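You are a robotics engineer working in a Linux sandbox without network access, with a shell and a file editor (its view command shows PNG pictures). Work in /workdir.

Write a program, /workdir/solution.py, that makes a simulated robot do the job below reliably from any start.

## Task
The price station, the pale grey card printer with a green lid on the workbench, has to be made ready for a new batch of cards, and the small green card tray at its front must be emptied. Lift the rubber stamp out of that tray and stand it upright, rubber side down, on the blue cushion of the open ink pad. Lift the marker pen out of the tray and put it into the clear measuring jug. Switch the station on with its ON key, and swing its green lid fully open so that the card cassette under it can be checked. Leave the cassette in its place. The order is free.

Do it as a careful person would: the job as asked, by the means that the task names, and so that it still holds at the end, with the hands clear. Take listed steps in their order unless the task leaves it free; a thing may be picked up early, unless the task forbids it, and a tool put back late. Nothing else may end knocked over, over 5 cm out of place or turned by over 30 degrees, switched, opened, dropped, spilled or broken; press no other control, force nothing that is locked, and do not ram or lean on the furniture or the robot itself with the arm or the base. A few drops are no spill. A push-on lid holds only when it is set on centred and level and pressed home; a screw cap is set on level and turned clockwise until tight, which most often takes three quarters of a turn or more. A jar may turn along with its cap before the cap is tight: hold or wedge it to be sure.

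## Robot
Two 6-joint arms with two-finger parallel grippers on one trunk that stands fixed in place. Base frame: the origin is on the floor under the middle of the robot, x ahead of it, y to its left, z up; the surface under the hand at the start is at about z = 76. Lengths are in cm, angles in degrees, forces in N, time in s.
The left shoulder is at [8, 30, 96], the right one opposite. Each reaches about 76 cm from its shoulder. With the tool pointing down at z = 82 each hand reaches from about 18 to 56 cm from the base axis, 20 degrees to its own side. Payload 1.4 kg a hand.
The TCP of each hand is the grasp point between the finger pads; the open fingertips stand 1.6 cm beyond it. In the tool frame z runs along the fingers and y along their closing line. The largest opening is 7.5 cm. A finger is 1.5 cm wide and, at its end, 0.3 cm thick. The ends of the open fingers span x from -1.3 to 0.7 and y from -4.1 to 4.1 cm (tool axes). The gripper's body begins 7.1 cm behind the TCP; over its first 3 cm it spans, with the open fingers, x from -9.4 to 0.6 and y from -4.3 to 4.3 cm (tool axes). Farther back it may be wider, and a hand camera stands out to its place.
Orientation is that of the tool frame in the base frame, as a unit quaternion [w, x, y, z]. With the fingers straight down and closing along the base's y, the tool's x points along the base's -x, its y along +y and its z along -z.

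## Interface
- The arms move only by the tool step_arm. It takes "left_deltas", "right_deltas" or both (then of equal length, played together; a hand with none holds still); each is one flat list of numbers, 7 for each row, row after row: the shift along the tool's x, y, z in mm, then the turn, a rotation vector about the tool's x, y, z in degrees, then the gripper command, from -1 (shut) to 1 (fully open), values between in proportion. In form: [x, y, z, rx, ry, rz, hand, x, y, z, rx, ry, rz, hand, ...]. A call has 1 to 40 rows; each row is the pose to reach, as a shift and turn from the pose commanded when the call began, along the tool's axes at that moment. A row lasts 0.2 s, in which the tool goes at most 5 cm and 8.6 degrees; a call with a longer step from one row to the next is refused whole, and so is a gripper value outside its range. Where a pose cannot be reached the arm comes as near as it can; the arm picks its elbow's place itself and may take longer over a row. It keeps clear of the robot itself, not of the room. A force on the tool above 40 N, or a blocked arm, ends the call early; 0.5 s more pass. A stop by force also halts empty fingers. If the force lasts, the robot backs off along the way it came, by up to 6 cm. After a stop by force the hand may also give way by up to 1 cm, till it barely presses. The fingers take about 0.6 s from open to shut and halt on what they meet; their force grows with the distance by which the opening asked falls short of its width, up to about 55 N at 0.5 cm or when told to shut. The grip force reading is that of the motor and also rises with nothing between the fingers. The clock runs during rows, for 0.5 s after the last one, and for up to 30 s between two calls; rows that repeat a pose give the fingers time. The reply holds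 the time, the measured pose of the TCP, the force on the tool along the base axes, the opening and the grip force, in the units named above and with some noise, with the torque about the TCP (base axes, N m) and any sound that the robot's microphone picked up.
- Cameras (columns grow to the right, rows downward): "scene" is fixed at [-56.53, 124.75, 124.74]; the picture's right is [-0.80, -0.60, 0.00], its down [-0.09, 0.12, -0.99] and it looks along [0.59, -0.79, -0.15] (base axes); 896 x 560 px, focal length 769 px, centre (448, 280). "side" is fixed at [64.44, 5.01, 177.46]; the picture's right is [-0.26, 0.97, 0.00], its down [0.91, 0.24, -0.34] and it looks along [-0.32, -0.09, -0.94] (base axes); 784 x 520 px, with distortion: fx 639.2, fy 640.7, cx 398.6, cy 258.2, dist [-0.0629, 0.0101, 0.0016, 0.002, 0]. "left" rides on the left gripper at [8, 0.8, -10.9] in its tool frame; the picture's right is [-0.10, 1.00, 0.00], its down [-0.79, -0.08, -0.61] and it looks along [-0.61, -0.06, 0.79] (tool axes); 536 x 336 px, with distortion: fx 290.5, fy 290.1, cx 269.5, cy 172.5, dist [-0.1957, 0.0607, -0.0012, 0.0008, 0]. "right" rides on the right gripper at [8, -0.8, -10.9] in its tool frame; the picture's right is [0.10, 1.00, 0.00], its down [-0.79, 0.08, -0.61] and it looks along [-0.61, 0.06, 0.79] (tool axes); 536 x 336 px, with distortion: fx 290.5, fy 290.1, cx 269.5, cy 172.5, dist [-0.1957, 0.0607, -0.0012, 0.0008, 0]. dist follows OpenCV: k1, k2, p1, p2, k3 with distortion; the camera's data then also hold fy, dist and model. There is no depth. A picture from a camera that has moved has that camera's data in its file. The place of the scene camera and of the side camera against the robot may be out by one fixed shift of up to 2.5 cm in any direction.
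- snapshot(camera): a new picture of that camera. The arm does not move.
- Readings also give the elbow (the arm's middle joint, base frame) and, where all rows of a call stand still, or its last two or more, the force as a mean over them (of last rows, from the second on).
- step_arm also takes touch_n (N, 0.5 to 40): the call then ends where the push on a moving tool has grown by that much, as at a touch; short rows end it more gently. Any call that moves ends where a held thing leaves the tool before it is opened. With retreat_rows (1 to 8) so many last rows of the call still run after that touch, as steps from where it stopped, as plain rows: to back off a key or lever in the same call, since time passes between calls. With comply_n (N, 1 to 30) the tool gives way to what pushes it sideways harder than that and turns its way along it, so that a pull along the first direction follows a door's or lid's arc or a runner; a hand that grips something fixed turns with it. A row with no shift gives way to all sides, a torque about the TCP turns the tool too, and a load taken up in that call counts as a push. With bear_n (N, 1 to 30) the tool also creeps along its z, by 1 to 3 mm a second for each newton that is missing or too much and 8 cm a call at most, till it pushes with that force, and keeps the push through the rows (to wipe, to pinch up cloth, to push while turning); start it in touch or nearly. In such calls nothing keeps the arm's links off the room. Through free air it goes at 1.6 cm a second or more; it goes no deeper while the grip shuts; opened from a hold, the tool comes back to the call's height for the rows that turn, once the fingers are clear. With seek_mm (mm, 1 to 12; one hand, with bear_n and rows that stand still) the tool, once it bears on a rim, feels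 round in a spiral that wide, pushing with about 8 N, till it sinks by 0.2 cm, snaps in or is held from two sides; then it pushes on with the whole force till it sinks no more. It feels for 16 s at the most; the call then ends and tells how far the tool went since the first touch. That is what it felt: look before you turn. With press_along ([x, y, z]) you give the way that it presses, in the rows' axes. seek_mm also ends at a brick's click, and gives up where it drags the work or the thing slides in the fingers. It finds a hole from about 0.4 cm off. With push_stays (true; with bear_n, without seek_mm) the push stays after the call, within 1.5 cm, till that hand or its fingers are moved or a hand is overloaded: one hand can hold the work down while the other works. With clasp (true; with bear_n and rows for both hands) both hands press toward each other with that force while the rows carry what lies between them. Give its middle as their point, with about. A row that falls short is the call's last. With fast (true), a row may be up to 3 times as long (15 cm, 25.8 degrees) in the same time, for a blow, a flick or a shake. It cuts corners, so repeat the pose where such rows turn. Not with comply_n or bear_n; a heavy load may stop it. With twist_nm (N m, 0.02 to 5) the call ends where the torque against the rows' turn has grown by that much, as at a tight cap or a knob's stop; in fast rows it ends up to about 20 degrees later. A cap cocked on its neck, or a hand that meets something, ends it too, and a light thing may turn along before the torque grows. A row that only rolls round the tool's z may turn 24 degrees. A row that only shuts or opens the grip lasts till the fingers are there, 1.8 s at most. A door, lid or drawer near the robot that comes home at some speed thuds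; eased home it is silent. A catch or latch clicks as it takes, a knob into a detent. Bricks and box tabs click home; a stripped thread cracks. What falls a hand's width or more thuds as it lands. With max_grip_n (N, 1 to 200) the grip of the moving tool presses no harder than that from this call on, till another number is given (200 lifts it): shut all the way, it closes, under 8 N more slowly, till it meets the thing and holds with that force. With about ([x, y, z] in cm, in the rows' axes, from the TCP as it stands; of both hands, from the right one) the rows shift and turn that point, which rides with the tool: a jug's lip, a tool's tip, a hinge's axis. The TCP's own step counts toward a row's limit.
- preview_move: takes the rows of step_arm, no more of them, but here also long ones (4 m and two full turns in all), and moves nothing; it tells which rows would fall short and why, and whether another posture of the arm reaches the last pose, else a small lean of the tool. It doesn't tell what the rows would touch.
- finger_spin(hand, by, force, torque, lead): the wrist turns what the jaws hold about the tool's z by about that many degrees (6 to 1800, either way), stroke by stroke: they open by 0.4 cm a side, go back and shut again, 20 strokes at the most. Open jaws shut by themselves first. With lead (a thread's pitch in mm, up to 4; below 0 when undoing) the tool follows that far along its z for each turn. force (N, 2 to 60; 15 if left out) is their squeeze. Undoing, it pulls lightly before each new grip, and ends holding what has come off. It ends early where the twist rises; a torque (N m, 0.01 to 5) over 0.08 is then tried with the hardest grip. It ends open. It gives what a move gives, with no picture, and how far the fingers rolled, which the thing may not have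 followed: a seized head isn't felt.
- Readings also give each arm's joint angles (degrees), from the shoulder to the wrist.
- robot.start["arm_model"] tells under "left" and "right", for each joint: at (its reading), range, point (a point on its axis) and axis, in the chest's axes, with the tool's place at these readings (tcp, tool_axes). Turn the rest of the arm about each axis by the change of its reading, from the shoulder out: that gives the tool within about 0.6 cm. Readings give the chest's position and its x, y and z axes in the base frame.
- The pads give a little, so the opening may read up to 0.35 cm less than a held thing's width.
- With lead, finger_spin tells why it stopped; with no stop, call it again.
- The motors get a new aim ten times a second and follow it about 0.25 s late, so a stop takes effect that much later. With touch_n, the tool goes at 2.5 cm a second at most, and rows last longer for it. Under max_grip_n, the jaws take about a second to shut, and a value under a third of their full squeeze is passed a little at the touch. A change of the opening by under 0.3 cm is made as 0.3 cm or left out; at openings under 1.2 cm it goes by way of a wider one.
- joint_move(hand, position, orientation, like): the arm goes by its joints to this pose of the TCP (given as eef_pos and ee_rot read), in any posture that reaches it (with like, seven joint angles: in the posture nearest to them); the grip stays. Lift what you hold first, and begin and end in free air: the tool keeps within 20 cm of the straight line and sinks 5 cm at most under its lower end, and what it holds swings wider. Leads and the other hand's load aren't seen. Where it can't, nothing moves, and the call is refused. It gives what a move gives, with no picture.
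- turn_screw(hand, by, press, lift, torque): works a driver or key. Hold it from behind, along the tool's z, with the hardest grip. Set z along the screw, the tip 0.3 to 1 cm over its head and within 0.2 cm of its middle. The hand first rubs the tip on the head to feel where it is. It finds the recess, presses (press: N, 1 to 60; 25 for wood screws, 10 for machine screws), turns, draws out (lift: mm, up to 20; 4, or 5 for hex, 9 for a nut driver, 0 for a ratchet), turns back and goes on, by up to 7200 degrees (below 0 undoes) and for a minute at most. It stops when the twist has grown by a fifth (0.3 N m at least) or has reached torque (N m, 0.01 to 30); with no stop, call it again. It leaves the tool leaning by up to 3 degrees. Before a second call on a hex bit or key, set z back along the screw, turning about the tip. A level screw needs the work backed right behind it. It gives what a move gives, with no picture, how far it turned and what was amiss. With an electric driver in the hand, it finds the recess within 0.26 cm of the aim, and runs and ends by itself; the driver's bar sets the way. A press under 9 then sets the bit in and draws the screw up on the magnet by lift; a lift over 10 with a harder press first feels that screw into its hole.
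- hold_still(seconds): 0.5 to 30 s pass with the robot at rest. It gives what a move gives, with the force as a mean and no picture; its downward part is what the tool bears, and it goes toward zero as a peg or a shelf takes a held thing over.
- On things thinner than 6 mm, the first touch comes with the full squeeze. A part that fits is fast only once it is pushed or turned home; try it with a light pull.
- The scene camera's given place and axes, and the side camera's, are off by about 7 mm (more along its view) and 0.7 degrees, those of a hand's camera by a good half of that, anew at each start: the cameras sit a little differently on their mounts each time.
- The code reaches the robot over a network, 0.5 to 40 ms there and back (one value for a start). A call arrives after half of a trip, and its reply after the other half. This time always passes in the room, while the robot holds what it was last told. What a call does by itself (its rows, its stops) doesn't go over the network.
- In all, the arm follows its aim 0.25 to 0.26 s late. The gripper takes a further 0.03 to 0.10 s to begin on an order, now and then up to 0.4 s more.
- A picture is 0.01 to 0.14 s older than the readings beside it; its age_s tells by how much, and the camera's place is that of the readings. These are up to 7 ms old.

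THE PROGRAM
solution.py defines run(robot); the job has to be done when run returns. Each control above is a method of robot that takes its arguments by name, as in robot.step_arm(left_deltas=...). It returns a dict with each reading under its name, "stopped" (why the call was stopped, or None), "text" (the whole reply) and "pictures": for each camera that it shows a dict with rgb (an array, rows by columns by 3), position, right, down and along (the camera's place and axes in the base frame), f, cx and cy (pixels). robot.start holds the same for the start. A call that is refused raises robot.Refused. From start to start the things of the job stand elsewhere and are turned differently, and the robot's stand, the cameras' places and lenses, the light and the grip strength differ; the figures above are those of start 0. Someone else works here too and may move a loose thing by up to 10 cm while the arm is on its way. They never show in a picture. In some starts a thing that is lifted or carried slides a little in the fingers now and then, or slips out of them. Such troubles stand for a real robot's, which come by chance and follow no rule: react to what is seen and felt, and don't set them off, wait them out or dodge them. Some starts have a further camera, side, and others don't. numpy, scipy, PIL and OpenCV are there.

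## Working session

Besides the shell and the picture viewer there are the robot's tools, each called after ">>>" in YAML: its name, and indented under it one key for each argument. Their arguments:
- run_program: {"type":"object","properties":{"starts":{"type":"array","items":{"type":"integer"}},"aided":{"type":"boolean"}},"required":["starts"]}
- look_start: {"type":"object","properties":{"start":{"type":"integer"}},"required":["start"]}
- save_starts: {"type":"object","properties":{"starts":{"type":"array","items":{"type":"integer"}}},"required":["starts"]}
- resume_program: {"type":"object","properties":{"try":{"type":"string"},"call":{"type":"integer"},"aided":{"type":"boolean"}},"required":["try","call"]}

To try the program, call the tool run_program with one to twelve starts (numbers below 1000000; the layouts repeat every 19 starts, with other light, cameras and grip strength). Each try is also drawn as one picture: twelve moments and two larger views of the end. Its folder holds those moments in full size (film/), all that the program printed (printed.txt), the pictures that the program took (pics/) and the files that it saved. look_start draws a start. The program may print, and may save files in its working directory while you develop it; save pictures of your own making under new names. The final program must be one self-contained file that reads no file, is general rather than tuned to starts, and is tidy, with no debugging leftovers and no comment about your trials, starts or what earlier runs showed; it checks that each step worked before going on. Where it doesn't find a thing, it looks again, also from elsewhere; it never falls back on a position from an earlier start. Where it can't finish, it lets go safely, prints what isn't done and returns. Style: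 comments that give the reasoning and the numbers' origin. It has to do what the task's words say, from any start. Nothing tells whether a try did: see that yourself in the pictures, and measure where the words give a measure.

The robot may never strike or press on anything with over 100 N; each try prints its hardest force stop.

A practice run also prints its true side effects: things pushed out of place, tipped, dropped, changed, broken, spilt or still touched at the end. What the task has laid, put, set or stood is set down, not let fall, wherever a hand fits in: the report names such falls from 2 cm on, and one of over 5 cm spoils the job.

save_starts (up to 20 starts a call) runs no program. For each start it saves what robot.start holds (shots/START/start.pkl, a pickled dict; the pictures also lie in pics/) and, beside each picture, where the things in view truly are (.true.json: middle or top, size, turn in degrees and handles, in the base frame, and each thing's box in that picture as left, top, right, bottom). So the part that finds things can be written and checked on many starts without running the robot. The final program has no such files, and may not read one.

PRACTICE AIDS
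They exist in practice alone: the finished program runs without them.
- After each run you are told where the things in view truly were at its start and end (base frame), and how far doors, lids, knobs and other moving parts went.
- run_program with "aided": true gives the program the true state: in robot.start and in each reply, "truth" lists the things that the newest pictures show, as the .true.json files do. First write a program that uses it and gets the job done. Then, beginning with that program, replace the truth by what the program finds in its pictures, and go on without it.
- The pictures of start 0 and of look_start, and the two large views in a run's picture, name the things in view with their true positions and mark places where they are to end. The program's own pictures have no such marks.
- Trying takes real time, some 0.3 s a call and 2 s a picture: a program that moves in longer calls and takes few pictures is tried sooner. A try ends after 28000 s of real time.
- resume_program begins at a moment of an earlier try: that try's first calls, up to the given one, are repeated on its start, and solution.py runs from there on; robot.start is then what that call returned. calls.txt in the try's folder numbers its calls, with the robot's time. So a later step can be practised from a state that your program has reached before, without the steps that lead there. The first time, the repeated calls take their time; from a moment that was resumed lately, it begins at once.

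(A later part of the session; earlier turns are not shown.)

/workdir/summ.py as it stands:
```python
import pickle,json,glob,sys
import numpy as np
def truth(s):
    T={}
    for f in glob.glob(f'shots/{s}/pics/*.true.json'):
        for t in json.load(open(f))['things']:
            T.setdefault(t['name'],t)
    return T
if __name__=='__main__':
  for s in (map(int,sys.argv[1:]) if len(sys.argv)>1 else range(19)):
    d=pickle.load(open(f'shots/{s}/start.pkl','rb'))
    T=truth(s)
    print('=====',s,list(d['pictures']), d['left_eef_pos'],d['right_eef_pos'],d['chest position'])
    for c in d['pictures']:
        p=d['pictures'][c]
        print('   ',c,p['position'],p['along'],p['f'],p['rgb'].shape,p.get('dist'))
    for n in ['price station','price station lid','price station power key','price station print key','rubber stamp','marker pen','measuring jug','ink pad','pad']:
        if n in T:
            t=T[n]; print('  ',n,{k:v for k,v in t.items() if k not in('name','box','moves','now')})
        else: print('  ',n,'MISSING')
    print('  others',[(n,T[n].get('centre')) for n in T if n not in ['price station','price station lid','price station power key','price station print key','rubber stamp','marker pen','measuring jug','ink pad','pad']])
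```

>>> run_program:
  starts: [12,16,17,18,5,8]

```text
start 12: the program ran to its end; ended at 370 s after 200 calls; force stops 0; side effects: none; picture: runs/026_start12/film.png
truly, at the start (base frame, cm): rubber stamp middle [49.0, -14.5, 82.3], turned 0.0 degrees; pad top [30.3, -1.4, 77.4], turned 142.0 degrees; marker pen middle [46.0, -8.8, 79.3], turned 0.0 degrees; measuring jug middle [54.2, 12.9, 83.2], turned -82.0 degrees; price station power key middle [55.2, -6.0, 88.6], slid to -0.0 (shut 0.0, open 0.2); price station lid middle [62.0, -12.0, 89.7], turned to -0.0 degrees (shut 0.0, open 92.0); price station print key middle [55.2, -18.0, 88.6], slid to -0.0 (shut 0.0, open 0.2); sponge middle [52.0, 43.0, 77.6]; price station middle [59.3, -11.9, 85.2], turned -90.0 degrees; ink pad middle [28.1, -4.3, 76.8], turned 142.0 degrees; returns card middle [55.0, 55.0, 76.0], turned -5.0 degrees; price station plug middle [77.8, -27.5, 84.8], turned -90.0 degrees; price station cord middle [75.7, -23.1, 77.5]; kitchen scale tare button middle [50.4, 65.5, 77.9], slid to -0.0 (shut 0.0, open 0.2); cleaning cloth middle [78.9, 15.6, 76.1], its own corners [[66.4, 28.7, 76.1], [65.5, 5.0, 76.3], [89.8, 3.6, 76.1], [90.7, 27.3, 76.2]], 100% lying open
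truly, at the end (base frame, cm): rubber stamp middle [31.1, -2.8, 81.3], turned 137.0 degrees; pad top [30.3, -1.4, 77.4], turned 142.0 degrees; marker pen middle [54.4, 14.1, 81.8], turned 119.0 degrees; measuring jug middle [54.2, 12.9, 83.2], turned -82.0 degrees; price station power key middle [55.2, -6.0, 88.6], slid to -0.0 (shut 0.0, open 0.2); price station lid middle [67.0, -12.0, 94.5], turned to 92.0 degrees (shut 0.0, open 92.0); kitchen scale tare button middle [50.4, 65.5, 77.9], slid to -0.0 (shut 0.0, open 0.2); sponge middle [52.0, 43.0, 77.6]; returns card middle [55.0, 55.0, 76.0], turned -5.0 degrees
truly, parts that move: price station power key slides from 0 (shut) to 2 (open) mm: -0 at the start, -0 to -0 on the way, -0 at the end; price station lid turns from 0 (shut) to 92 (open) degrees: -0 at the start, -0 to 92 on the way, 92 at the end; price station print key slides from 0 (shut) to 2 (open) mm: -0 at the start, -0 to -0 on the way, -0 at the end; kitchen scale tare button slides from 0 (shut) to 2 (open) mm: -0 at the start, -0 to -0 on the way, -0 at the end; right workbench drawer slides from 0 (shut) to 475 (open) mm: 0 at the start, 0 to 0 on the way, 0 at the end
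Done: the pen is in the jug, the stamp is on the ink pad, the station is on and its lid is open.
presses 1
calls 200 views 35 real s 359 cpu 24

start 16: the program ran to its end; ended at 395 s after 209 calls; force stops 0; side effects: none; picture: runs/026_start16/film.png
truly, at the start (base frame, cm): rubber stamp middle [49.0, -14.5, 82.3], turned 0.0 degrees; pad top [34.8, 22.6, 77.4], turned 176.0 degrees; marker pen middle [46.0, -8.8, 79.3], turned 0.0 degrees; measuring jug middle [54.7, 22.6, 83.2], turned -167.0 degrees; price station power key middle [55.2, -6.0, 88.6], slid to -0.0 (shut 0.0, open 0.2); price station lid middle [62.0, -12.0, 89.7], turned to -0.0 degrees (shut 0.0, open 92.0); ink pad middle [34.6, 19.0, 76.8], turned 176.0 degrees; price station print key middle [55.2, -18.0, 88.6], slid to -0.0 (shut 0.0, open 0.2); sponge middle [52.0, 43.0, 77.6]; price station middle [59.3, -11.9, 85.2], turned -90.0 degrees; returns card middle [55.0, 55.0, 76.0], turned -5.0 degrees; price station plug middle [77.8, -27.5, 84.8], turned -90.0 degrees; price station cord middle [75.7, -23.1, 77.5]; kitchen scale tare button middle [50.4, 65.5, 77.9], slid to -0.0 (shut 0.0, open 0.2); cleaning cloth middle [78.9, 15.6, 76.1], its own corners [[66.4, 28.7, 76.1], [65.5, 5.0, 76.3], [89.8, 3.6, 76.1], [90.7, 27.3, 76.2]], 100% lying open
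truly, at the end (base frame, cm): rubber stamp middle [34.6, 22.8, 81.3], turned -3.0 degrees; pad top [34.8, 22.6, 77.4], turned 176.0 degrees; marker pen middle [56.7, 22.9, 81.6], turned 13.0 degrees; measuring jug middle [54.7, 22.6, 83.2], turned -167.0 degrees; price station power key middle [55.2, -6.0, 88.6], slid to -0.0 (shut 0.0, open 0.2); price station lid middle [67.0, -12.0, 94.5], turned to 92.0 degrees (shut 0.0, open 92.0); kitchen scale tare button middle [50.4, 65.5, 77.9], slid to -0.0 (shut 0.0, open 0.2); sponge middle [52.0, 43.0, 77.6]; returns card middle [55.0, 55.0, 76.0], turned -5.0 degrees; ink pad middle [34.6, 19.0, 76.8], turned 176.0 degrees
truly, parts that move: price station power key slides from 0 (shut) to 2 (open) mm: -0 at the start, -0 to -0 on the way, -0 at the end; price station lid turns from 0 (shut) to 92 (open) degrees: -0 at the start, -0 to 92 on the way, 92 at the end; price station print key slides from 0 (shut) to 2 (open) mm: -0 at the start, -0 to -0 on the way, -0 at the end; kitchen scale tare button slides from 0 (shut) to 2 (open) mm: -0 at the start, -0 to -0 on the way, -0 at the end; right workbench drawer slides from 0 (shut) to 475 (open) mm: 0 at the start, 0 to 0 on the way, 0 at the end
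Done: the pen is in the jug, the stamp is on the ink pad, the station is on and its lid is open.
presses 1
calls 209 views 36 real s 385 cpu 25

start 17: the program ran to its end; ended at 473 s after 243 calls; force stops 0; side effects: none; picture: runs/026_start17/film.png
truly, at the start (base frame, cm): rubber stamp middle [49.0, -9.5, 82.3], turned 0.0 degrees; pad top [27.1, 12.9, 77.4], turned 8.0 degrees; marker pen middle [46.0, -3.8, 79.3], turned 0.0 degrees; measuring jug middle [45.9, 13.6, 83.2], turned -18.0 degrees; price station power key middle [55.2, -1.0, 88.6], slid to -0.0 (shut 0.0, open 0.2); price station lid middle [62.0, -7.0, 89.7], turned to -0.0 degrees (shut 0.0, open 92.0); price station print key middle [55.2, -13.0, 88.6], slid to -0.0 (shut 0.0, open 0.2); ink pad middle [26.6, 16.5, 76.8], turned 8.0 degrees; sponge middle [52.0, 48.0, 77.6]; price station middle [59.3, -6.9, 85.2], turned -90.0 degrees; returns card middle [55.0, 60.0, 76.0], turned -5.0 degrees; price station plug middle [77.8, -22.5, 84.8], turned -90.0 degrees; price station cord middle [75.7, -18.1, 77.5]; cleaning cloth middle [78.9, 20.6, 76.1], its own corners [[66.4, 33.7, 76.1], [65.5, 10.0, 76.3], [89.8, 8.6, 76.1], [90.7, 32.3, 76.2]], 100% lying open; kitchen scale tare button middle [50.4, 70.5, 77.9], slid to -0.0 (shut 0.0, open 0.2)
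truly, at the end (base frame, cm): rubber stamp middle [27.5, 13.2, 81.3], turned 9.0 degrees; pad top [27.1, 12.9, 77.4], turned 8.0 degrees; marker pen middle [44.0, 14.7, 81.9], turned -119.0 degrees; measuring jug middle [45.9, 13.7, 83.2], turned -18.0 degrees; price station power key middle [55.2, -1.0, 88.6], slid to -0.0 (shut 0.0, open 0.2); price station lid middle [67.0, -7.0, 94.5], turned to 92.0 degrees (shut 0.0, open 92.0); sponge middle [52.0, 48.0, 77.6]; kitchen scale tare button middle [50.4, 70.5, 77.9], slid to -0.0 (shut 0.0, open 0.2); returns card middle [55.0, 60.0, 76.0], turned -5.0 degrees
truly, parts that move: price station power key slides from 0 (shut) to 2 (open) mm: -0 at the start, -0 to -0 on the way, -0 at the end; price station lid turns from 0 (shut) to 92 (open) degrees: -0 at the start, -0 to 92 on the way, 92 at the end; price station print key slides from 0 (shut) to 2 (open) mm: -0 at the start, -0 to -0 on the way, -0 at the end; kitchen scale tare button slides from 0 (shut) to 2 (open) mm: -0 at the start, -0 to -0 on the way, -0 at the end; right workbench drawer slides from 0 (shut) to 475 (open) mm: 0 at the start, 0 to 0 on the way, 0 at the end; middle workbench drawer slides from 0 (shut) to 475 (open) mm: 0 at the start, 0 to 0 on the way, 0 at the end
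Done: the pen is in the jug, the stamp is on the ink pad, the station is on and its lid is open.
presses 1
calls 243 views 45 real s 433 cpu 30

start 18: the program ran to its end; ended at 472 s after 258 calls; force stops 0; side effects: none; picture: runs/026_start18/film.png
truly, at the start (base frame, cm): rubber stamp middle [44.0, -19.5, 82.3], turned 0.0 degrees; pad top [22.0, 20.5, 77.4], turned -153.0 degrees; marker pen middle [41.0, -13.8, 79.3], turned 0.0 degrees; measuring jug middle [51.9, 6.3, 83.2], turned 108.0 degrees; price station power key middle [50.2, -11.0, 88.6], slid to -0.0 (shut 0.0, open 0.2); price station lid middle [57.0, -17.0, 89.7], turned to -0.0 degrees (shut 0.0, open 92.0); price station print key middle [50.2, -23.0, 88.6], slid to -0.0 (shut 0.0, open 0.2); sponge middle [47.0, 38.0, 77.6]; card cassette middle [58.0, -17.0, 87.5], turned -90.0 degrees; ink pad middle [23.7, 17.3, 76.8], turned -153.0 degrees; price station middle [54.3, -16.9, 85.2], turned -90.0 degrees; returns card middle [50.0, 50.0, 76.0], turned -5.0 degrees; price station plug middle [72.8, -32.5, 84.8], turned -90.0 degrees; price station cord middle [70.7, -28.1, 77.5]; kitchen scale tare button middle [45.4, 60.5, 77.9], slid to -0.0 (shut 0.0, open 0.2); kitchen scale middle [54.0, 66.0, 76.9], turned -90.0 degrees
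truly, at the end (base frame, cm): rubber stamp middle [22.2, 20.8, 81.3], turned 27.0 degrees; pad top [22.0, 20.5, 77.4], turned -153.0 degrees; marker pen middle [53.2, 5.0, 81.9], turned 120.0 degrees; measuring jug middle [51.9, 6.3, 83.2], turned 108.0 degrees; price station power key middle [50.2, -11.0, 88.6], slid to -0.0 (shut 0.0, open 0.2); price station lid middle [62.0, -17.0, 94.5], turned to 92.0 degrees (shut 0.0, open 92.0); kitchen scale tare button middle [45.4, 60.5, 77.9], slid to -0.0 (shut 0.0, open 0.2); returns card middle [50.0, 50.0, 76.0], turned -5.0 degrees; sponge middle [47.0, 38.0, 77.6]; kitchen scale middle [54.0, 66.0, 76.9], turned -90.0 degrees; price station print key middle [50.2, -23.0, 88.6], slid to -0.0 (shut 0.0, open 0.2); ink pad middle [23.7, 17.3, 76.8], turned -153.0 degrees
truly, parts that move: price station power key slides from 0 (shut) to 2 (open) mm: -0 at the start, -0 to -0 on the way, -0 at the end; price station lid turns from 0 (shut) to 92 (open) degrees: -0 at the start, -0 to 92 on the way, 92 at the end; price station print key slides from 0 (shut) to 2 (open) mm: -0 at the start, -0 to -0 on the way, -0 at the end; kitchen scale tare button slides from 0 (shut) to 2 (open) mm: -0 at the start, -0 to -0 on the way, -0 at the end
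Done: the pen is in the jug, the stamp is on the ink pad, the station is on and its lid is open.
presses 1
calls 258 views 52 real s 456 cpu 31

start 5: the program ran to its end; ended at 593 s after 330 calls; force stops 0; side effects: none; picture: runs/026_start5/film.png
truly, at the start (base frame, cm): rubber stamp middle [54.0, -19.5, 82.3], turned 0.0 degrees; pad top [31.1, 13.1, 77.4], turned -75.0 degrees; marker pen middle [51.0, -13.8, 79.3], turned 0.0 degrees; measuring jug middle [58.3, 12.9, 83.2], turned -25.0 degrees; price station power key middle [60.2, -11.0, 88.6], slid to -0.0 (shut 0.0, open 0.2); price station lid middle [67.0, -17.0, 89.7], turned to -0.0 degrees (shut 0.0, open 92.0); ink pad middle [34.6, 14.1, 76.8], turned -75.0 degrees; sponge middle [57.0, 38.0, 77.6]; price station print key middle [60.2, -23.0, 88.6], slid to -0.0 (shut 0.0, open 0.2); returns card middle [60.0, 50.0, 76.0], turned -5.0 degrees; price station middle [64.3, -16.9, 85.2], turned -90.0 degrees; right workbench drawer middle [48.2, -8.5, 63.8], slid to 0.0 (shut 0.0, open 47.5); kitchen scale tare button middle [55.4, 60.5, 77.9], slid to -0.0 (shut 0.0, open 0.2); price station plug middle [82.8, -32.5, 84.8], turned -90.0 degrees; price station cord middle [80.7, -28.1, 77.5]; kitchen scale middle [64.0, 66.0, 76.9], turned -90.0 degrees
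truly, at the end (base frame, cm): rubber stamp middle [30.9, 12.9, 81.3], turned 102.0 degrees; pad top [31.1, 13.1, 77.4], turned -75.0 degrees; marker pen middle [54.4, 18.3, 81.9], turned -106.0 degrees; measuring jug middle [56.0, 18.0, 83.2], turned -25.0 degrees; price station power key middle [60.2, -11.0, 88.6], slid to -0.0 (shut 0.0, open 0.2); price station lid middle [72.0, -17.0, 94.5], turned to 92.0 degrees (shut 0.0, open 92.0); kitchen scale tare button middle [55.4, 60.5, 77.9], slid to -0.0 (shut 0.0, open 0.2); sponge middle [57.0, 38.0, 77.6]
truly, parts that move: price station power key slides from 0 (shut) to 2 (open) mm: -0 at the start, -0 to -0 on the way, -0 at the end; price station lid turns from 0 (shut) to 92 (open) degrees: -0 at the start, -0 to 92 on the way, 92 at the end; price station print key slides from 0 (shut) to 2 (open) mm: -0 at the start, -0 to -0 on the way, -0 at the end; right workbench drawer slides from 0 (shut) to 475 (open) mm: 0 at the start, 0 to 0 on the way, 0 at the end; kitchen scale tare button slides from 0 (shut) to 2 (open) mm: -0 at the start, -0 to -0 on the way, -0 at the end; middle workbench drawer slides from 0 (shut) to 475 (open) mm: 0 at the start, 0 to 0 on the way, 0 at the end
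Looking again: the right arm does not get where it should.
Not done: could not put the pen into the jug, because the marker pen is nowhere to be seen.
presses 2
calls 330 views 70 real s 561 cpu 40

start 8: the program ran to its end; ended at 438 s after 227 calls; force stops 0; side effects: none; picture: runs/026_start8/film.png
truly, at the start (base frame, cm): rubber stamp middle [54.0, -14.5, 82.3], turned 0.0 degrees; pad top [32.3, 19.6, 77.4], turned -136.0 degrees; marker pen middle [51.0, -8.8, 79.3], turned 0.0 degrees; measuring jug middle [64.0, 23.5, 83.2], turned 87.0 degrees; price station power key middle [60.2, -6.0, 88.6], slid to -0.0 (shut 0.0, open 0.2); price station lid middle [67.0, -12.0, 89.7], turned to -0.0 degrees (shut 0.0, open 92.0); ink pad middle [34.8, 17.0, 76.8], turned -136.0 degrees; price station print key middle [60.2, -18.0, 88.6], slid to -0.0 (shut 0.0, open 0.2); sponge middle [57.0, 43.0, 77.6]; returns card middle [60.0, 55.0, 76.0], turned -5.0 degrees; price station middle [64.3, -11.9, 85.2], turned -90.0 degrees; kitchen scale tare button middle [55.4, 65.5, 77.9], slid to -0.0 (shut 0.0, open 0.2); price station plug middle [82.8, -27.5, 84.8], turned -90.0 degrees; price station cord middle [80.7, -23.1, 77.5]
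truly, at the end (base frame, cm): rubber stamp middle [32.6, 19.6, 81.3], turned 44.0 degrees; pad top [32.3, 19.6, 77.4], turned -136.0 degrees; marker pen middle [64.3, 22.2, 81.9], turned -8.0 degrees; measuring jug middle [64.0, 23.5, 83.2], turned 87.0 degrees; price station power key middle [60.5, -6.0, 88.6], slid to -0.0 (shut 0.0, open 0.2); price station lid middle [72.3, -12.0, 94.5], turned to 92.0 degrees (shut 0.0, open 92.0); kitchen scale tare button middle [55.4, 65.5, 77.9], slid to -0.0 (shut 0.0, open 0.2); sponge middle [57.0, 43.0, 77.6]
truly, parts that move: price station power key slides from 0 (shut) to 2 (open) mm: -0 at the start, -0 to -0 on the way, -0 at the end; price station lid turns from 0 (shut) to 92 (open) degrees: -0 at the start, -0 to 92 on the way, 92 at the end; price station print key slides from 0 (shut) to 2 (open) mm: -0 at the start, -0 to -0 on the way, -0 at the end; kitchen scale tare button slides from 0 (shut) to 2 (open) mm: -0 at the start, -0 to -0 on the way, -0 at the end; right workbench drawer slides from 0 (shut) to 475 (open) mm: 0 at the start, 0 to 0 on the way, 0 at the end; middle workbench drawer slides from 0 (shut) to 475 (open) mm: 0 at the start, 0 to 0 on the way, 0 at the end
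   [call 95 step_arm stopped: stopped in row 4 (left hand): the held thing left the tool; the commanded pose is now the measured one]
Looking again: the left arm was stopped: stopped in row 4 (left hand): the held thing left the tool; the commanded pose is now the measured one.
Done: the pen is in the jug, the stamp is on the ink pad, the station is on and its lid is open.
presses 1
calls 227 views 38 real s 428 cpu 27
```

```bash
cd /workdir; cd dev; sed -n '/lowered/,$p' ../runs/026_start5/trace.txt | sed 's/measuring //;s/marker //;s/rubber //;s/False False/F/' | tr '\n' '|'; echo; echo; sed -n '/plan rubber/,/arrived rubber/p' ../runs/026_start12/trace.txt; for s in 17 18; do echo; sed 's/measuring //;s/marker //;s/rubber //;s/False False/F/' ../runs/026_start$s/trace.txt | sed -E 's/ True( -?[0-9]+\.[0-9]+)+/ T/' | tr '\n' '|'; echo; done
```

```text
76 lowered 43.0 -15.0 76.8 0|79 spot pen v15 True 43.2 -14.7 76.5 71.8 0.1|79 spot jug v15 F|83 spot jug v16 True 56.0 15.2 76.1 0.0 0.3|83 arrived pen False -12.8 -29.9 0.6|83 plan pen 0.65 left 5.5 0.0 0.9 None|87 spot pen v17 True 42.2 -14.5 76.4 71.3 0.3|95 took pen 1.95|99 spot jug v18 F|102 spot jug v19 True 54.7 20.3 76.2 0.0 0.4|106 load 5.6 -0.1 1.2 -0.3 -148.6 0.0 1.95|109 spot jug v21 F|112 spot jug v22 True 54.7 20.1 76.2 0.0 0.4|116 load 5.6 -0.1 1.1 -0.4 -149.6 0.0 1.95|123 lowered 54.7 20.1 83.6 0|126 spot pen v24 True 53.2 19.4 82.4 -118.2 57.4|126 spot jug v24 True 53.8 19.9 76.2 0.0 0.5|126 arrived pen True -0.6 -0.4 6.2|130 spot stamp v25 True 54.9 -17.9 78.1 3.2 0.7|130 spot ink pad v25 F|134 spot ink pad v26 F|137 spot ink pad v27 F|140 spot ink pad v28 F|144 spot ink pad v29 True 30.2 13.3 77.7 108.1 0.7|144 arrived stamp False -37.4 -13.7 0.9|144 plan stamp 0.99 right -0.5 0.0 6.1 None|Looking again: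 the right arm does not get where it should.|151 spot stamp v30 True 54.9 -18.1 78.1 3.1 0.7|151 spot ink pad v30 F|155 spot ink pad v31 F|158 spot ink pad v32 F|161 spot ink pad v33 F|165 spot ink pad v34 True 30.2 13.3 77.7 107.9 0.8|165 arrived stamp False -37.5 -13.8 0.9|165 plan stamp 0.96 right -0.5 0.0 6.1 None|169 spot stamp v35 True 55.1 -18.4 78.3 2.4 0.5|173 took stamp 3.0|176 spot ink pad v36 F|179 spot ink pad v37 True 31.2 13.5 77.9 108.0 1.0|182 load -0.7 0.1 5.9 1.7 159.6 -1.2 3.0|192 lowered 31.2 13.5 77.9 0.0|196 spot stamp v39 F|199 spot stamp v40 True 29.5 14.6 76.8 104.3 1.7|199 spot ink pad v40 F|202 spot ink pad v41 F|205 spot ink pad v42 F|208 spot ink pad v43 F|212 spot ink pad v44 True 30.2 13.2 77.9 108.2 1.0|212 arrived stamp True 1.4 0.2 -1.1|216 station v45 61.7 -15.8 76.2 2.4|216 on False 0|223 station v46 61.5 -15.8 76.1 2.5|223 on False 1|232 station v47 61.4 -15.7 76.1 2.6|232 on True 2|235 station v48 61.1 -15.8 75.9 2.3|235 lid False|239 station v49 61.0 -15.8 76.2 1.7|259 raised|262 station v50 61.1 -15.7 75.8 2.5|262 lid True|266 spot pen v51 F|269 spot pen v52 F|272 spot pen v53 F|276 spot pen v54 F|280 spot pen v55 F|283 spot pen v56 F|286 spot pen v57 F|290 spot pen v58 F|294 spot pen v59 F|298 spot pen v60 F|302 spot pen v61 F|305 spot pen v62 F|309 spot pen v63 F|312 spot pen v64 F|316 spot stamp v65 True 29.2 14.8 75.9 103.7 2.4|316 spot ink pad v65 F|319 spot ink pad v66 F|322 spot ink pad v67 F|325 spot ink pad v68 F|329 spot ink pad v69 True 30.2 13.2 77.8 108.4 1.0|329 arrived stamp True 1.8 0.4 -1.9|Not done: could not put the pen into the jug, because the pen is nowhere to be seen.|

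122 plan rubber stamp 0.95 right -0.5 0.0 6.0 None
126 spot rubber stamp v23 True 48.8 -15.4 78.1 -1.0 0.9
130 took rubber stamp 3.05
134 spot ink pad v24 False False
137 spot ink pad v25 True 30.3 -1.6 77.6 140.7 0.4
140 load -0.8 -0.0 6.5 0.6 150.4 -0.4 3.02
149 lowered 30.3 -1.6 77.6 0.0
152 spot rubber stamp v27 True 30.9 -2.4 77.6 136.4 0.5
152 spot ink pad v27 True 30.1 -1.0 77.7 141.2 0.5
152 arrived rubber stamp True -1.5 0.5 -0.1

32 calibrated 55.7 -7.2 76.0 -0.2 0.6 -2.4 3.4 -5.0 -0.5 1.8 | -0.3 0.1 -0.4 -0.6 -0.3 -1.9|35 spot stamp v6 T|39 spot ink pad v7 F|43 spot ink pad v8 T|46 spot pen v9 T|46 spot jug v9 T|46 arrived pen False 1.4 -17.9 3.2|58 plan pen 0.69 right -2.9 0.0 1.0 40.0 -3.0 76.8 90.0|63 spot pen v13 T|71 took pen 1.57|74 load -2.9 -0.0 0.9 0.5 160.6 -0.1 1.57|81 lowered 40.0 -3.0 76.8 0|85 spot pen v15 T|85 spot jug v15 T|85 arrived pen False -5.0 -16.8 0.2|85 plan pen 0.73 right -5.5 0.0 0.9 None|90 spot pen v16 T|98 took pen 1.61|102 spot jug v17 F|105 spot jug v18 T|109 load -5.3 0.0 0.8 -171.4 -0.5 -54.2 1.61|118 lowered 44.2 14.2 83.2 0|122 spot pen v20 F|125 spot pen v21 F|128 spot pen v22 F|132 spot pen v23 F|136 spot pen v24 F|139 spot pen v25 F|142 spot pen v26 F|146 spot pen v27 F|150 spot pen v28 F|154 spot pen v29 T|154 spot jug v29 T|154 arrived pen T|157 spot stamp v30 T|157 spot ink pad v30 F|161 spot ink pad v31 T|161 arrived stamp False 19.0 -25.4 1.8|161 plan stamp 0.56 right -0.5 0.0 6.1 None|166 spot stamp v32 T|170 took stamp 3.04|173 spot ink pad v33 F|176 spot ink pad v34 T|179 load -0.4 -0.0 5.9 -1.1 165.3 -2.3 3.04|188 lowered 27.6 12.9 77.6 0.0|192 spot stamp v36 T|192 spot ink pad v36 T|192 arrived stamp T|197 station v37 55.8 -7.2 76.0 0.1|197 on False 0|204 station v38 55.8 -7.2 76.0 -0.0|204 on True 1|207 station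 v39 55.7 -7.3 76.1 -0.3|207 lid False|211 station v40 55.6 -7.1 76.1 -0.0|229 raised|232 station v41 55.8 -7.2 76.0 -0.2|232 lid True|236 spot pen v42 F|239 spot pen v43 T|239 spot jug v43 T|239 arrived pen T|242 spot stamp v44 T|242 spot ink pad v44 T|242 arrived stamp T|Done: the pen is in the jug, the stamp is on the ink pad, the station is on and its lid is open.|

32 calibrated 50.3 -17.6 76.0 -0.8 0.4 -0.4 0.6 -1.8 -1.5 1.3 | -0.7 0.8 -0.8 1.2 0.4 -1.0|35 spot stamp v6 T|39 spot ink pad v7 F|43 spot ink pad v8 T|46 spot pen v9 T|46 spot jug v9 F|50 spot jug v10 T|50 arrived pen False -11.0 -18.2 3.4|61 plan pen 0.63 right -2.9 0.0 1.0 37.0 -6.0 76.8 18.0|66 spot pen v14 T|70 took pen 1.59|73 load -2.9 -0.0 0.9 0.5 160.4 -0.3 1.59|82 lowered 37.0 -6.0 76.8 0|85 spot pen v16 T|85 spot jug v16 F|89 spot jug v17 T|89 arrived pen False -14.8 -9.9 0.7|89 plan pen 0.66 left -5.5 0.0 0.9 None|93 spot pen v18 T|99 took pen 1.59|103 spot jug v19 F|106 spot jug v20 T|110 load -5.4 0.0 0.6 171.1 0.9 55.6 1.59|117 lowered 52.6 4.8 83.3 0|120 spot pen v22 F|123 spot pen v23 F|126 spot pen v24 F|130 spot pen v25 F|134 spot pen v26 T|134 spot jug v26 T|134 arrived pen T|138 spot stamp v27 T|138 spot ink pad v27 F|142 spot ink pad v28 T|142 arrived stamp False 2.0 -45.8 1.3|142 plan stamp 0.81 right -0.5 0.0 6.1 None|147 spot stamp v29 T|151 took stamp 3.02|154 spot ink pad v30 F|157 spot ink pad v31 T|160 load -0.7 0.0 5.9 0.5 160.3 -0.9 3.02|170 lowered 22.3 20.9 77.7 0.0|175 spot stamp v33 F|178 spot stamp v34 F|181 spot stamp v35 F|185 spot stamp v36 T|185 spot ink pad v36 T|185 arrived stamp T|189 station v37 50.3 -17.6 75.8 -0.8|189 on False 0|195 station v38 50.3 -17.6 75.9 -0.7|195 on True 1|198 station v39 50.3 -17.7 76.0 -1.0|198 lid False|202 station v40 50.1 -17.5 75.9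 -1.1|220 raised|223 station v41 50.4 -17.7 75.9 -1.2|223 lid True|227 spot pen v42 F|230 spot pen v43 F|233 spot pen v44 F|237 spot pen v45 F|241 spot pen v46 T|241 spot jug v46 T|241 arrived pen T|244 spot stamp v47 T|244 spot ink pad v47 F|247 spot ink pad v48 F|250 spot ink pad v49 F|253 spot ink pad v50 F|257 spot ink pad v51 T|257 arrived stamp T|Done: the pen is in the jug, the stamp is on the ink pad, the station is on and its lid is open.|
```

```bash
cd /workdir; ls; ls runs | tail -15; wc -l src/*; cat build.sh
```

```text
__pycache__
build.sh
camu.py
dev
fitfinger.py
fitst.py
fitst2.py
kin.py
lib.py
mont.py
pics
runs
shots
solution.py
src
src_ctx4
src_ctx5
start0
summ.py
v
vis0.py
zoom.py
020_start7
021_start9
022_start9
023_start11
024_start10
025_start12
025_start13
025_start14
025_start15
026_start12
026_start16
026_start17
026_start18
026_start5
026_start8
  120 src/10_geom.py
  194 src/20_vision.py
  229 src/25_shapes.py
  214 src/30_arm.py
  212 src/40_world.py
  291 src/50_job.py
  195 src/60_steps.py
 1455 total
#!/bin/bash
# usage: build.sh [dev-file...]  -> lib.py (final code) and solution.py (final code + dev files)
cd /workdir; cat src/*.py > lib.py; cat lib.py "$@" > solution.py; python3 -m py_compile solution.py
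```

```bash
cd /workdir; cat src/10_geom.py src/20_vision.py
```

```text
"""Make the price station ready: stamp onto the ink pad, pen into the jug, ON key, lid open.

Lengths are in cm, angles in degrees, forces in N.  Everything is found with the hand cameras by
fitting a thing's known outline to a picture.  The same fits calibrate the robot at the start: the
fingers show how each camera sits on its mount, and the station shows each arm's joint errors.
"""
import contextlib
import copy
import itertools
from collections import namedtuple

import cv2
import numpy as np
from scipy.optimize import least_squares
from scipy.spatial.transform import Rotation

# --------------------------------------------------------------------------------------------------
# Geometry
# --------------------------------------------------------------------------------------------------
X, Y, Z = np.eye(3)
TABLE = 76.0  # height of the workbench, from the robot's description


def rot(axis, degrees):
    """Matrix of a turn about a unit axis."""
    x, y, z = axis
    cross = np.array([[0, -z, y], [z, 0, -x], [-y, x, 0]])
    angle = np.radians(degrees)
    return np.eye(3) + np.sin(angle) * cross + (1 - np.cos(angle)) * cross @ cross


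def turn(vector):
    """Matrix of a rotation vector given in degrees."""
    return cv2.Rodrigues(np.radians(np.asarray(vector, float)))[0]


def turn_of(matrix):
    """Rotation vector, in degrees, of a matrix."""
    return Rotation.from_matrix(matrix).as_rotvec(degrees=True)


def upright(matrix):
    """The true rotation nearest to axes that were given with rounded figures."""
    return Rotation.from_matrix(matrix).as_matrix()


def norm(vector):
    return np.linalg.norm(vector, axis=-1)


def bearing(vector):
    """Direction of a vector seen from above."""
    return np.degrees(np.arctan2(vector[1], vector[0]))


def pointing(tilt, yaw=0.0, roll=0.0):
    """Tool axes: fingers down, rolled, then tilted up by `tilt` toward the direction `yaw`."""
    return rot(Z, yaw) @ rot(Y, -tilt) @ rot(Z, roll) @ np.diag([-1.0, 1.0, -1.0])


class Pose:
    """A place p and axes R.  `pose @ other` chains two poses, `pose(points)` carries points."""

    def __init__(self, p=(0, 0, 0), R=np.eye(3)):
        self.p, self.R = np.array(p, float), np.array(R, float)

    @staticmethod
    def level(x, y, z, yaw):
        return Pose((x, y, z), rot(Z, yaw))

    @staticmethod
    def pinned(point, place, R):
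        """The pose with axes R that brings its own `point` to `place`."""
        return Pose(place - R @ np.asarray(point, float), R)

    def __matmul__(self, other):
        return Pose(self(other.p), self.R @ other.R)

    def __call__(self, points):
        return np.asarray(points, float) @ self.R.T + self.p

    @property
    def inverse(self):
        return Pose(-self.p @ self.R, self.R.T)

    @property
    def yaw(self):
        return bearing(self.R[:, 0])

    def moved(self, shift, rotation=(0, 0, 0)):
        """Shifted, and turned about its own origin, along the outer frame's axes."""
        return Pose(self.p + shift, turn(rotation) @ self.R)

    def gap_to(self, other):
        """Shift and rotation vector, in the outer frame, that lead to another pose."""
        return other.p - self.p, turn_of(other.R @ self.R.T)

    def toward(self, other, share):
        shift, rotation = self.gap_to(other)
        return self.moved(share * shift, share * rotation)


def lean(pose):
    """How far a pose's z axis is from upright."""
    return np.degrees(np.arccos(np.clip(pose.R[2, 2], -1, 1)))


def box(x0, x1, y0, y1, z0, z1):
    """Corners of a box."""
    return np.array(list(itertools.product((x0, x1), (y0, y1), (z0, z1))), float)


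def lathe(*profile, at=(0, 0, 0), along=Z, sides=24):
    """Points of a round body, from (distance along its axis, radius) pairs."""
    first = X if along[2] else Y
    angles = np.linspace(0, 2 * np.pi, sides, endpoint=False)[:, None]
    circle = np.cos(angles) * first + np.sin(angles) * np.cross(along, first)
    return np.vstack([at + height * along + radius * circle for height, radius in profile])




# --------------------------------------------------------------------------------------------------
# Seeing: outlines of known shapes are fitted to the edges in a picture
# --------------------------------------------------------------------------------------------------
# A shade weighs the relative changes of red, green and blue.  A step in it across an outline then
# does not depend on the exposure or on the colour cast.
DARK = (-0.3, -0.5, -0.2)
WHITE = (0.0, 0.0, 1.0)  # wood, green plastic and red all reflect little blue
RED = (1.0, -1.0, 0.0)
WARM = (1.0, 0.0, -1.0)
COOL = (-1.0, 0.0, 1.0)
GREEN = (-0.7, 1.0, -0.3)
BLUE = (-0.5, 0.0, 1.0)  # sets blue off from black as well as from wood

# A thing is a list of convex parts, each with the shade in which it exceeds its surroundings and
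# the least step in that shade that counts as its edge.
Part = namedtuple("Part", "points shade step")
Outline = namedtuple("Outline", "points tangents weights steps")
Fit = namedtuple("Fit", "pose share length")  # how much of the visible outline was found, and how many cm
SPACING = 0.3  # between the points of an outline


class View:
    """A picture with the pose of its camera (x to the right, y down, z along the view)."""

    def __init__(self, picture, camera, bench=1.0):
        self.camera = camera
        self.focal = np.array([picture["f"], picture.get("fy", picture["f"])])
        self.centre = np.array([picture["cx"], picture["cy"]])
        self.dist = np.array(picture.get("dist", [0.0] * 5), float)
        rgb = cv2.GaussianBlur(picture["rgb"].astype(np.float32), (0, 0), 0.7)
        # The added tenth of the mean keeps the grain of black areas from turning into colour.
        self.rgb = ((rgb + 0.1 * rgb.mean() + 1) / bench).astype(np.float32)
        self.clear = np.ones(rgb.shape[:2], np.uint8)

    def project(self, points):
        """Pixels of points, by OpenCV's lens model, which only holds near the picture."""
        local = self.camera.inverse(points)
        x, y = np.moveaxis(np.clip(local[..., :2] / np.maximum(local[..., 2:], 1), -1.5, 1.5), -1, 0)
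        k1, k2, p1, p2, k3 = self.dist
        r = x * x + y * y
        gain = 1 + r * (k1 + r * (k2 + r * k3))
        bent = (x * gain + 2 * p1 * x * y + p2 * (r + 2 * x * x), y * gain + p1 * (r + 2 * y * y) + 2 * p2 * x * y)
        return np.stack(bent, -1) * self.focal + self.centre

    def onto(self, pixel, height):
        """Where a pixel's ray meets a level plane, or None if it does not point down to it."""
        flat = cv2.undistortPoints(((pixel - self.centre) / self.focal)[None, None], np.eye(3), self.dist)
        ray = self.camera.R @ np.append(flat, 1)
        return self.camera.p + ray * (height - self.camera.p[2]) / ray[2] if ray[2] < -0.2 else None

    def hide(self, points, margin=4):
        """Leave out what lies behind a convex body, and `margin` pixels round it."""
        hull = cv2.convexHull(self.project(points).round().astype(np.int32))
        cv2.fillConvexPoly(self.clear, hull, 0)
        cv2.polylines(self.clear, [hull], True, 0, 2 * margin)

    def only(self, mask):
        """A copy that leaves out all but the inside of a mask."""
        other = copy.copy(self)
        other.clear = self.clear & cv2.erode(mask.astype(np.uint8), np.ones((5, 5)))
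        return other

    def shows(self, points):
        u, v = np.moveaxis(self.project(points).round().astype(int), -1, 0)
        rows, columns = self.clear.shape
        inside = (u > 2) & (u < columns - 3) & (v > 2) & (v < rows - 3) & (self.camera.inverse(points)[..., 2] > 3)
        return inside & (self.clear[v.clip(0, rows - 1), u.clip(0, columns - 1)] > 0)

    def colours(self, pixels):
        """Colours at a two-dimensional array of pixels."""
        return cv2.remap(self.rgb, pixels.astype(np.float32), None, cv2.INTER_LINEAR, borderMode=cv2.BORDER_REPLICATE)

    def blobs(self, test):
        """Middles of the largest patches whose log colours pass test(red, green, blue)."""
        mask = cv2.morphologyEx(test(*cv2.split(np.log(self.rgb))) * self.clear, cv2.MORPH_OPEN, np.ones((2, 2)))
        mask = cv2.morphologyEx(mask, cv2.MORPH_CLOSE, np.ones((5, 5)))
        _, _, stats, middles = cv2.connectedComponentsWithStats(mask)
        areas = stats[1:, cv2.CC_STAT_AREA]
        return [middles[1 + i] for i in np.argsort(-areas)[:12] if areas[i] >= 30]

    def outline(self, parts, pose, spacing=SPACING):
        """Points every `spacing` cm along the parts' outlines, less those that another part covers."""
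        def flat(points):
            local = self.camera.inverse(pose(points))
            return local[:, :2] / np.maximum(local[:, 2:], 1)

        rings = [part.points[cv2.convexHull(flat(part.points).astype(np.float32), returnPoints=False).ravel()]
                 for part in parts]
        polygons = [flat(ring) for ring in rings]
        ranges = [norm(pose(part.points.mean(0)) - self.camera.p) for part in parts]
        pieces = []
        for i, (part, ring) in enumerate(zip(parts, rings)):
            sides = np.roll(ring, -1, 0) - ring
            lengths = norm(sides) + 1e-9
            ends = np.cumsum(lengths)
            along = np.arange(spacing / 2, ends[-1], spacing)
            side = np.searchsorted(ends, along)
            tangents = sides[side] / lengths[side, None]
            points = ring[side] + tangents * (along - ends[side] + lengths[side])[:, None]
            spots, keep = flat(points), np.ones(len(points), bool)
            for j, polygon in enumerate(polygons):
                if j != i and (ranges[j] < ranges[i] or parts[j].shade == part.shade):
                    way, to_spot = np.roll(polygon, -1, 0) - polygon, spots[:, None] - polygon
                    keep &= (way[:, 0] * to_spot[..., 1] - way[:, 1] * to_spot[..., 0]).min(1) < 0
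            count = keep.sum()
            pieces.append((points[keep], tangents[keep], np.tile(part.shade, (count, 1)), np.full(count, part.step)))
        return Outline(*map(np.concatenate, zip(*pieces)))

    def inward(self, outline, pose):
        """The outline's pixels, and unit vectors from them into the part."""
        pixels = self.project(pose(outline.points))
        way = self.project(pose(outline.points + 0.01 * outline.tangents)) - pixels
        return pixels, way[:, ::-1] * (-1, 1) / (norm(way)[:, None] + 1e-9)

    def edges(self, parts, pose, reach):
        """The best edge within `reach` pixels across each visible outline point.

        Gives the points, the edges' pixels, the normals and whether an edge was there at all.
        """
        outline = self.outline(parts, pose)
        outline = Outline(*(field[self.shows(pose(outline.points))] for field in outline))
        pixels, normals = self.inward(outline, pose)
        if not len(pixels):
            return outline.points, pixels, normals, np.zeros(0, bool)
        offsets = np.arange(-reach - 2, reach + 2.1, 0.5)
        line = pixels[:, None] + offsets[:, None] * normals[:, None]
        beside = normals[:, None, ::-1] * (1, -1)
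        colours = sum(self.colours(line + k * beside) for k in (-1, 0, 1)) / 3
        profile = np.einsum("nkc,nc->nk", colours, outline.weights / colours.mean(1))
        rise = profile[:, 6:] - profile[:, :-6]  # over 3 pixels, about the width of the blur
        before, here, after = rise[:, :-2], rise[:, 1:-1], rise[:, 2:]
        offsets = offsets[4:-4]
        peak = (here >= before) & (here > after) & (here > outline.steps[:, None])
        best = (peak * here * np.exp(-0.5 * (offsets / reach) ** 2)).argmax(1)
        pick = np.arange(len(best)), best
        fine = 0.25 * (before - after)[pick] / np.minimum((before - 2 * here + after)[pick], -1e-6)
        return outline.points, pixels + (offsets[best] + fine.clip(-0.5, 0.5))[:, None] * normals, normals, peak[pick]

    def contrast(self, parts, pose, shifts, depth):
        """For each shift of a thing: how well the shades `depth` cm inside and outside of it agree."""
        outline = self.outline(parts, pose, spacing=0.7)
        points = pose(outline.points) + shifts[:, None]
        across = self.inward(outline, pose)[1] * depth * self.focal[0] / norm(pose.p - self.camera.p)
        pixels, shown = self.project(points), self.shows(points)
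        ratios = self.colours(pixels + across) / self.colours(pixels - across)
        rise = np.einsum("snc,nc->sn", np.log(ratios), outline.weights)
        return ((rise / (2 * outline.steps)).clip(-1, 1) * shown).mean(1)


def fit(views, parts, guess, slack, reach=10, pivot=None):
    """Pull a thing's outline onto the edges of some pictures, searching ever less far.

    `slack` is how far the guess may be off: cm along x, y, z and degrees about them.  These are the
    axes of `pivot`, or else the base's axes at the thing's origin.
    """
    def placed(change):
        return pivot @ Pose(change[:3], turn(change[3:])) @ pivot.inverse @ guess

    def misses(change):
        pose = placed(change)
        return np.concatenate([((view.project(pose(points)) - pixels) * normals).sum(1)[there]
                               for view, (points, pixels, normals, there) in zip(views, edges)])

    pivot = pivot or Pose(guess.p)
    change, stiffness = np.zeros(6), np.diag(1 / np.square(slack))
    for reach in np.geomspace(reach, 2, 9).round():
        edges = [view.edges(parts, placed(change), reach) for view in views]
        miss, width = misses(change), max(0.6, reach / 4)
        slopes = np.stack([(misses(change + 0.01 * unit) - miss) / 0.01 for unit in np.eye(6)], 1)
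        step = np.zeros(6)
        for _ in range(6):  # Cauchy weights, so that other things' edges do not pull
            weighted = slopes.T / (width ** 2 + (miss + slopes @ step) ** 2) / 4
            step = -np.linalg.solve(weighted @ slopes + stiffness, weighted @ miss + stiffness @ change)
        change = change + step
    hits = (abs(misses(change)) < 1.2).sum()
    return Fit(placed(change), hits / max(sum(len(points) for points, *_ in edges), 1), SPACING * hits)


def best(fits):
    return max(fits, key=lambda seen: seen.share ** 2 * seen.length)


def search(view, parts, guesses, slack, spread=0.7, depth=0.5):
    """Fit the most promising of many guesses, each tried up to `spread` cm to all sides."""
    line = np.arange(-spread, spread + 0.01, 1.4 * depth)
    shifts = np.array(list(itertools.product(line, line, [0])))
    ranked = []
    for guess in guesses:
        scores = view.contrast(parts, guess, shifts, depth)
        ranked.append((scores.max(), guess.moved(shifts[scores.argmax()])))
    ranked.sort(key=lambda entry: -entry[0])
    return [fit([view], parts, guess, slack) for _, guess in ranked[:6]]
```

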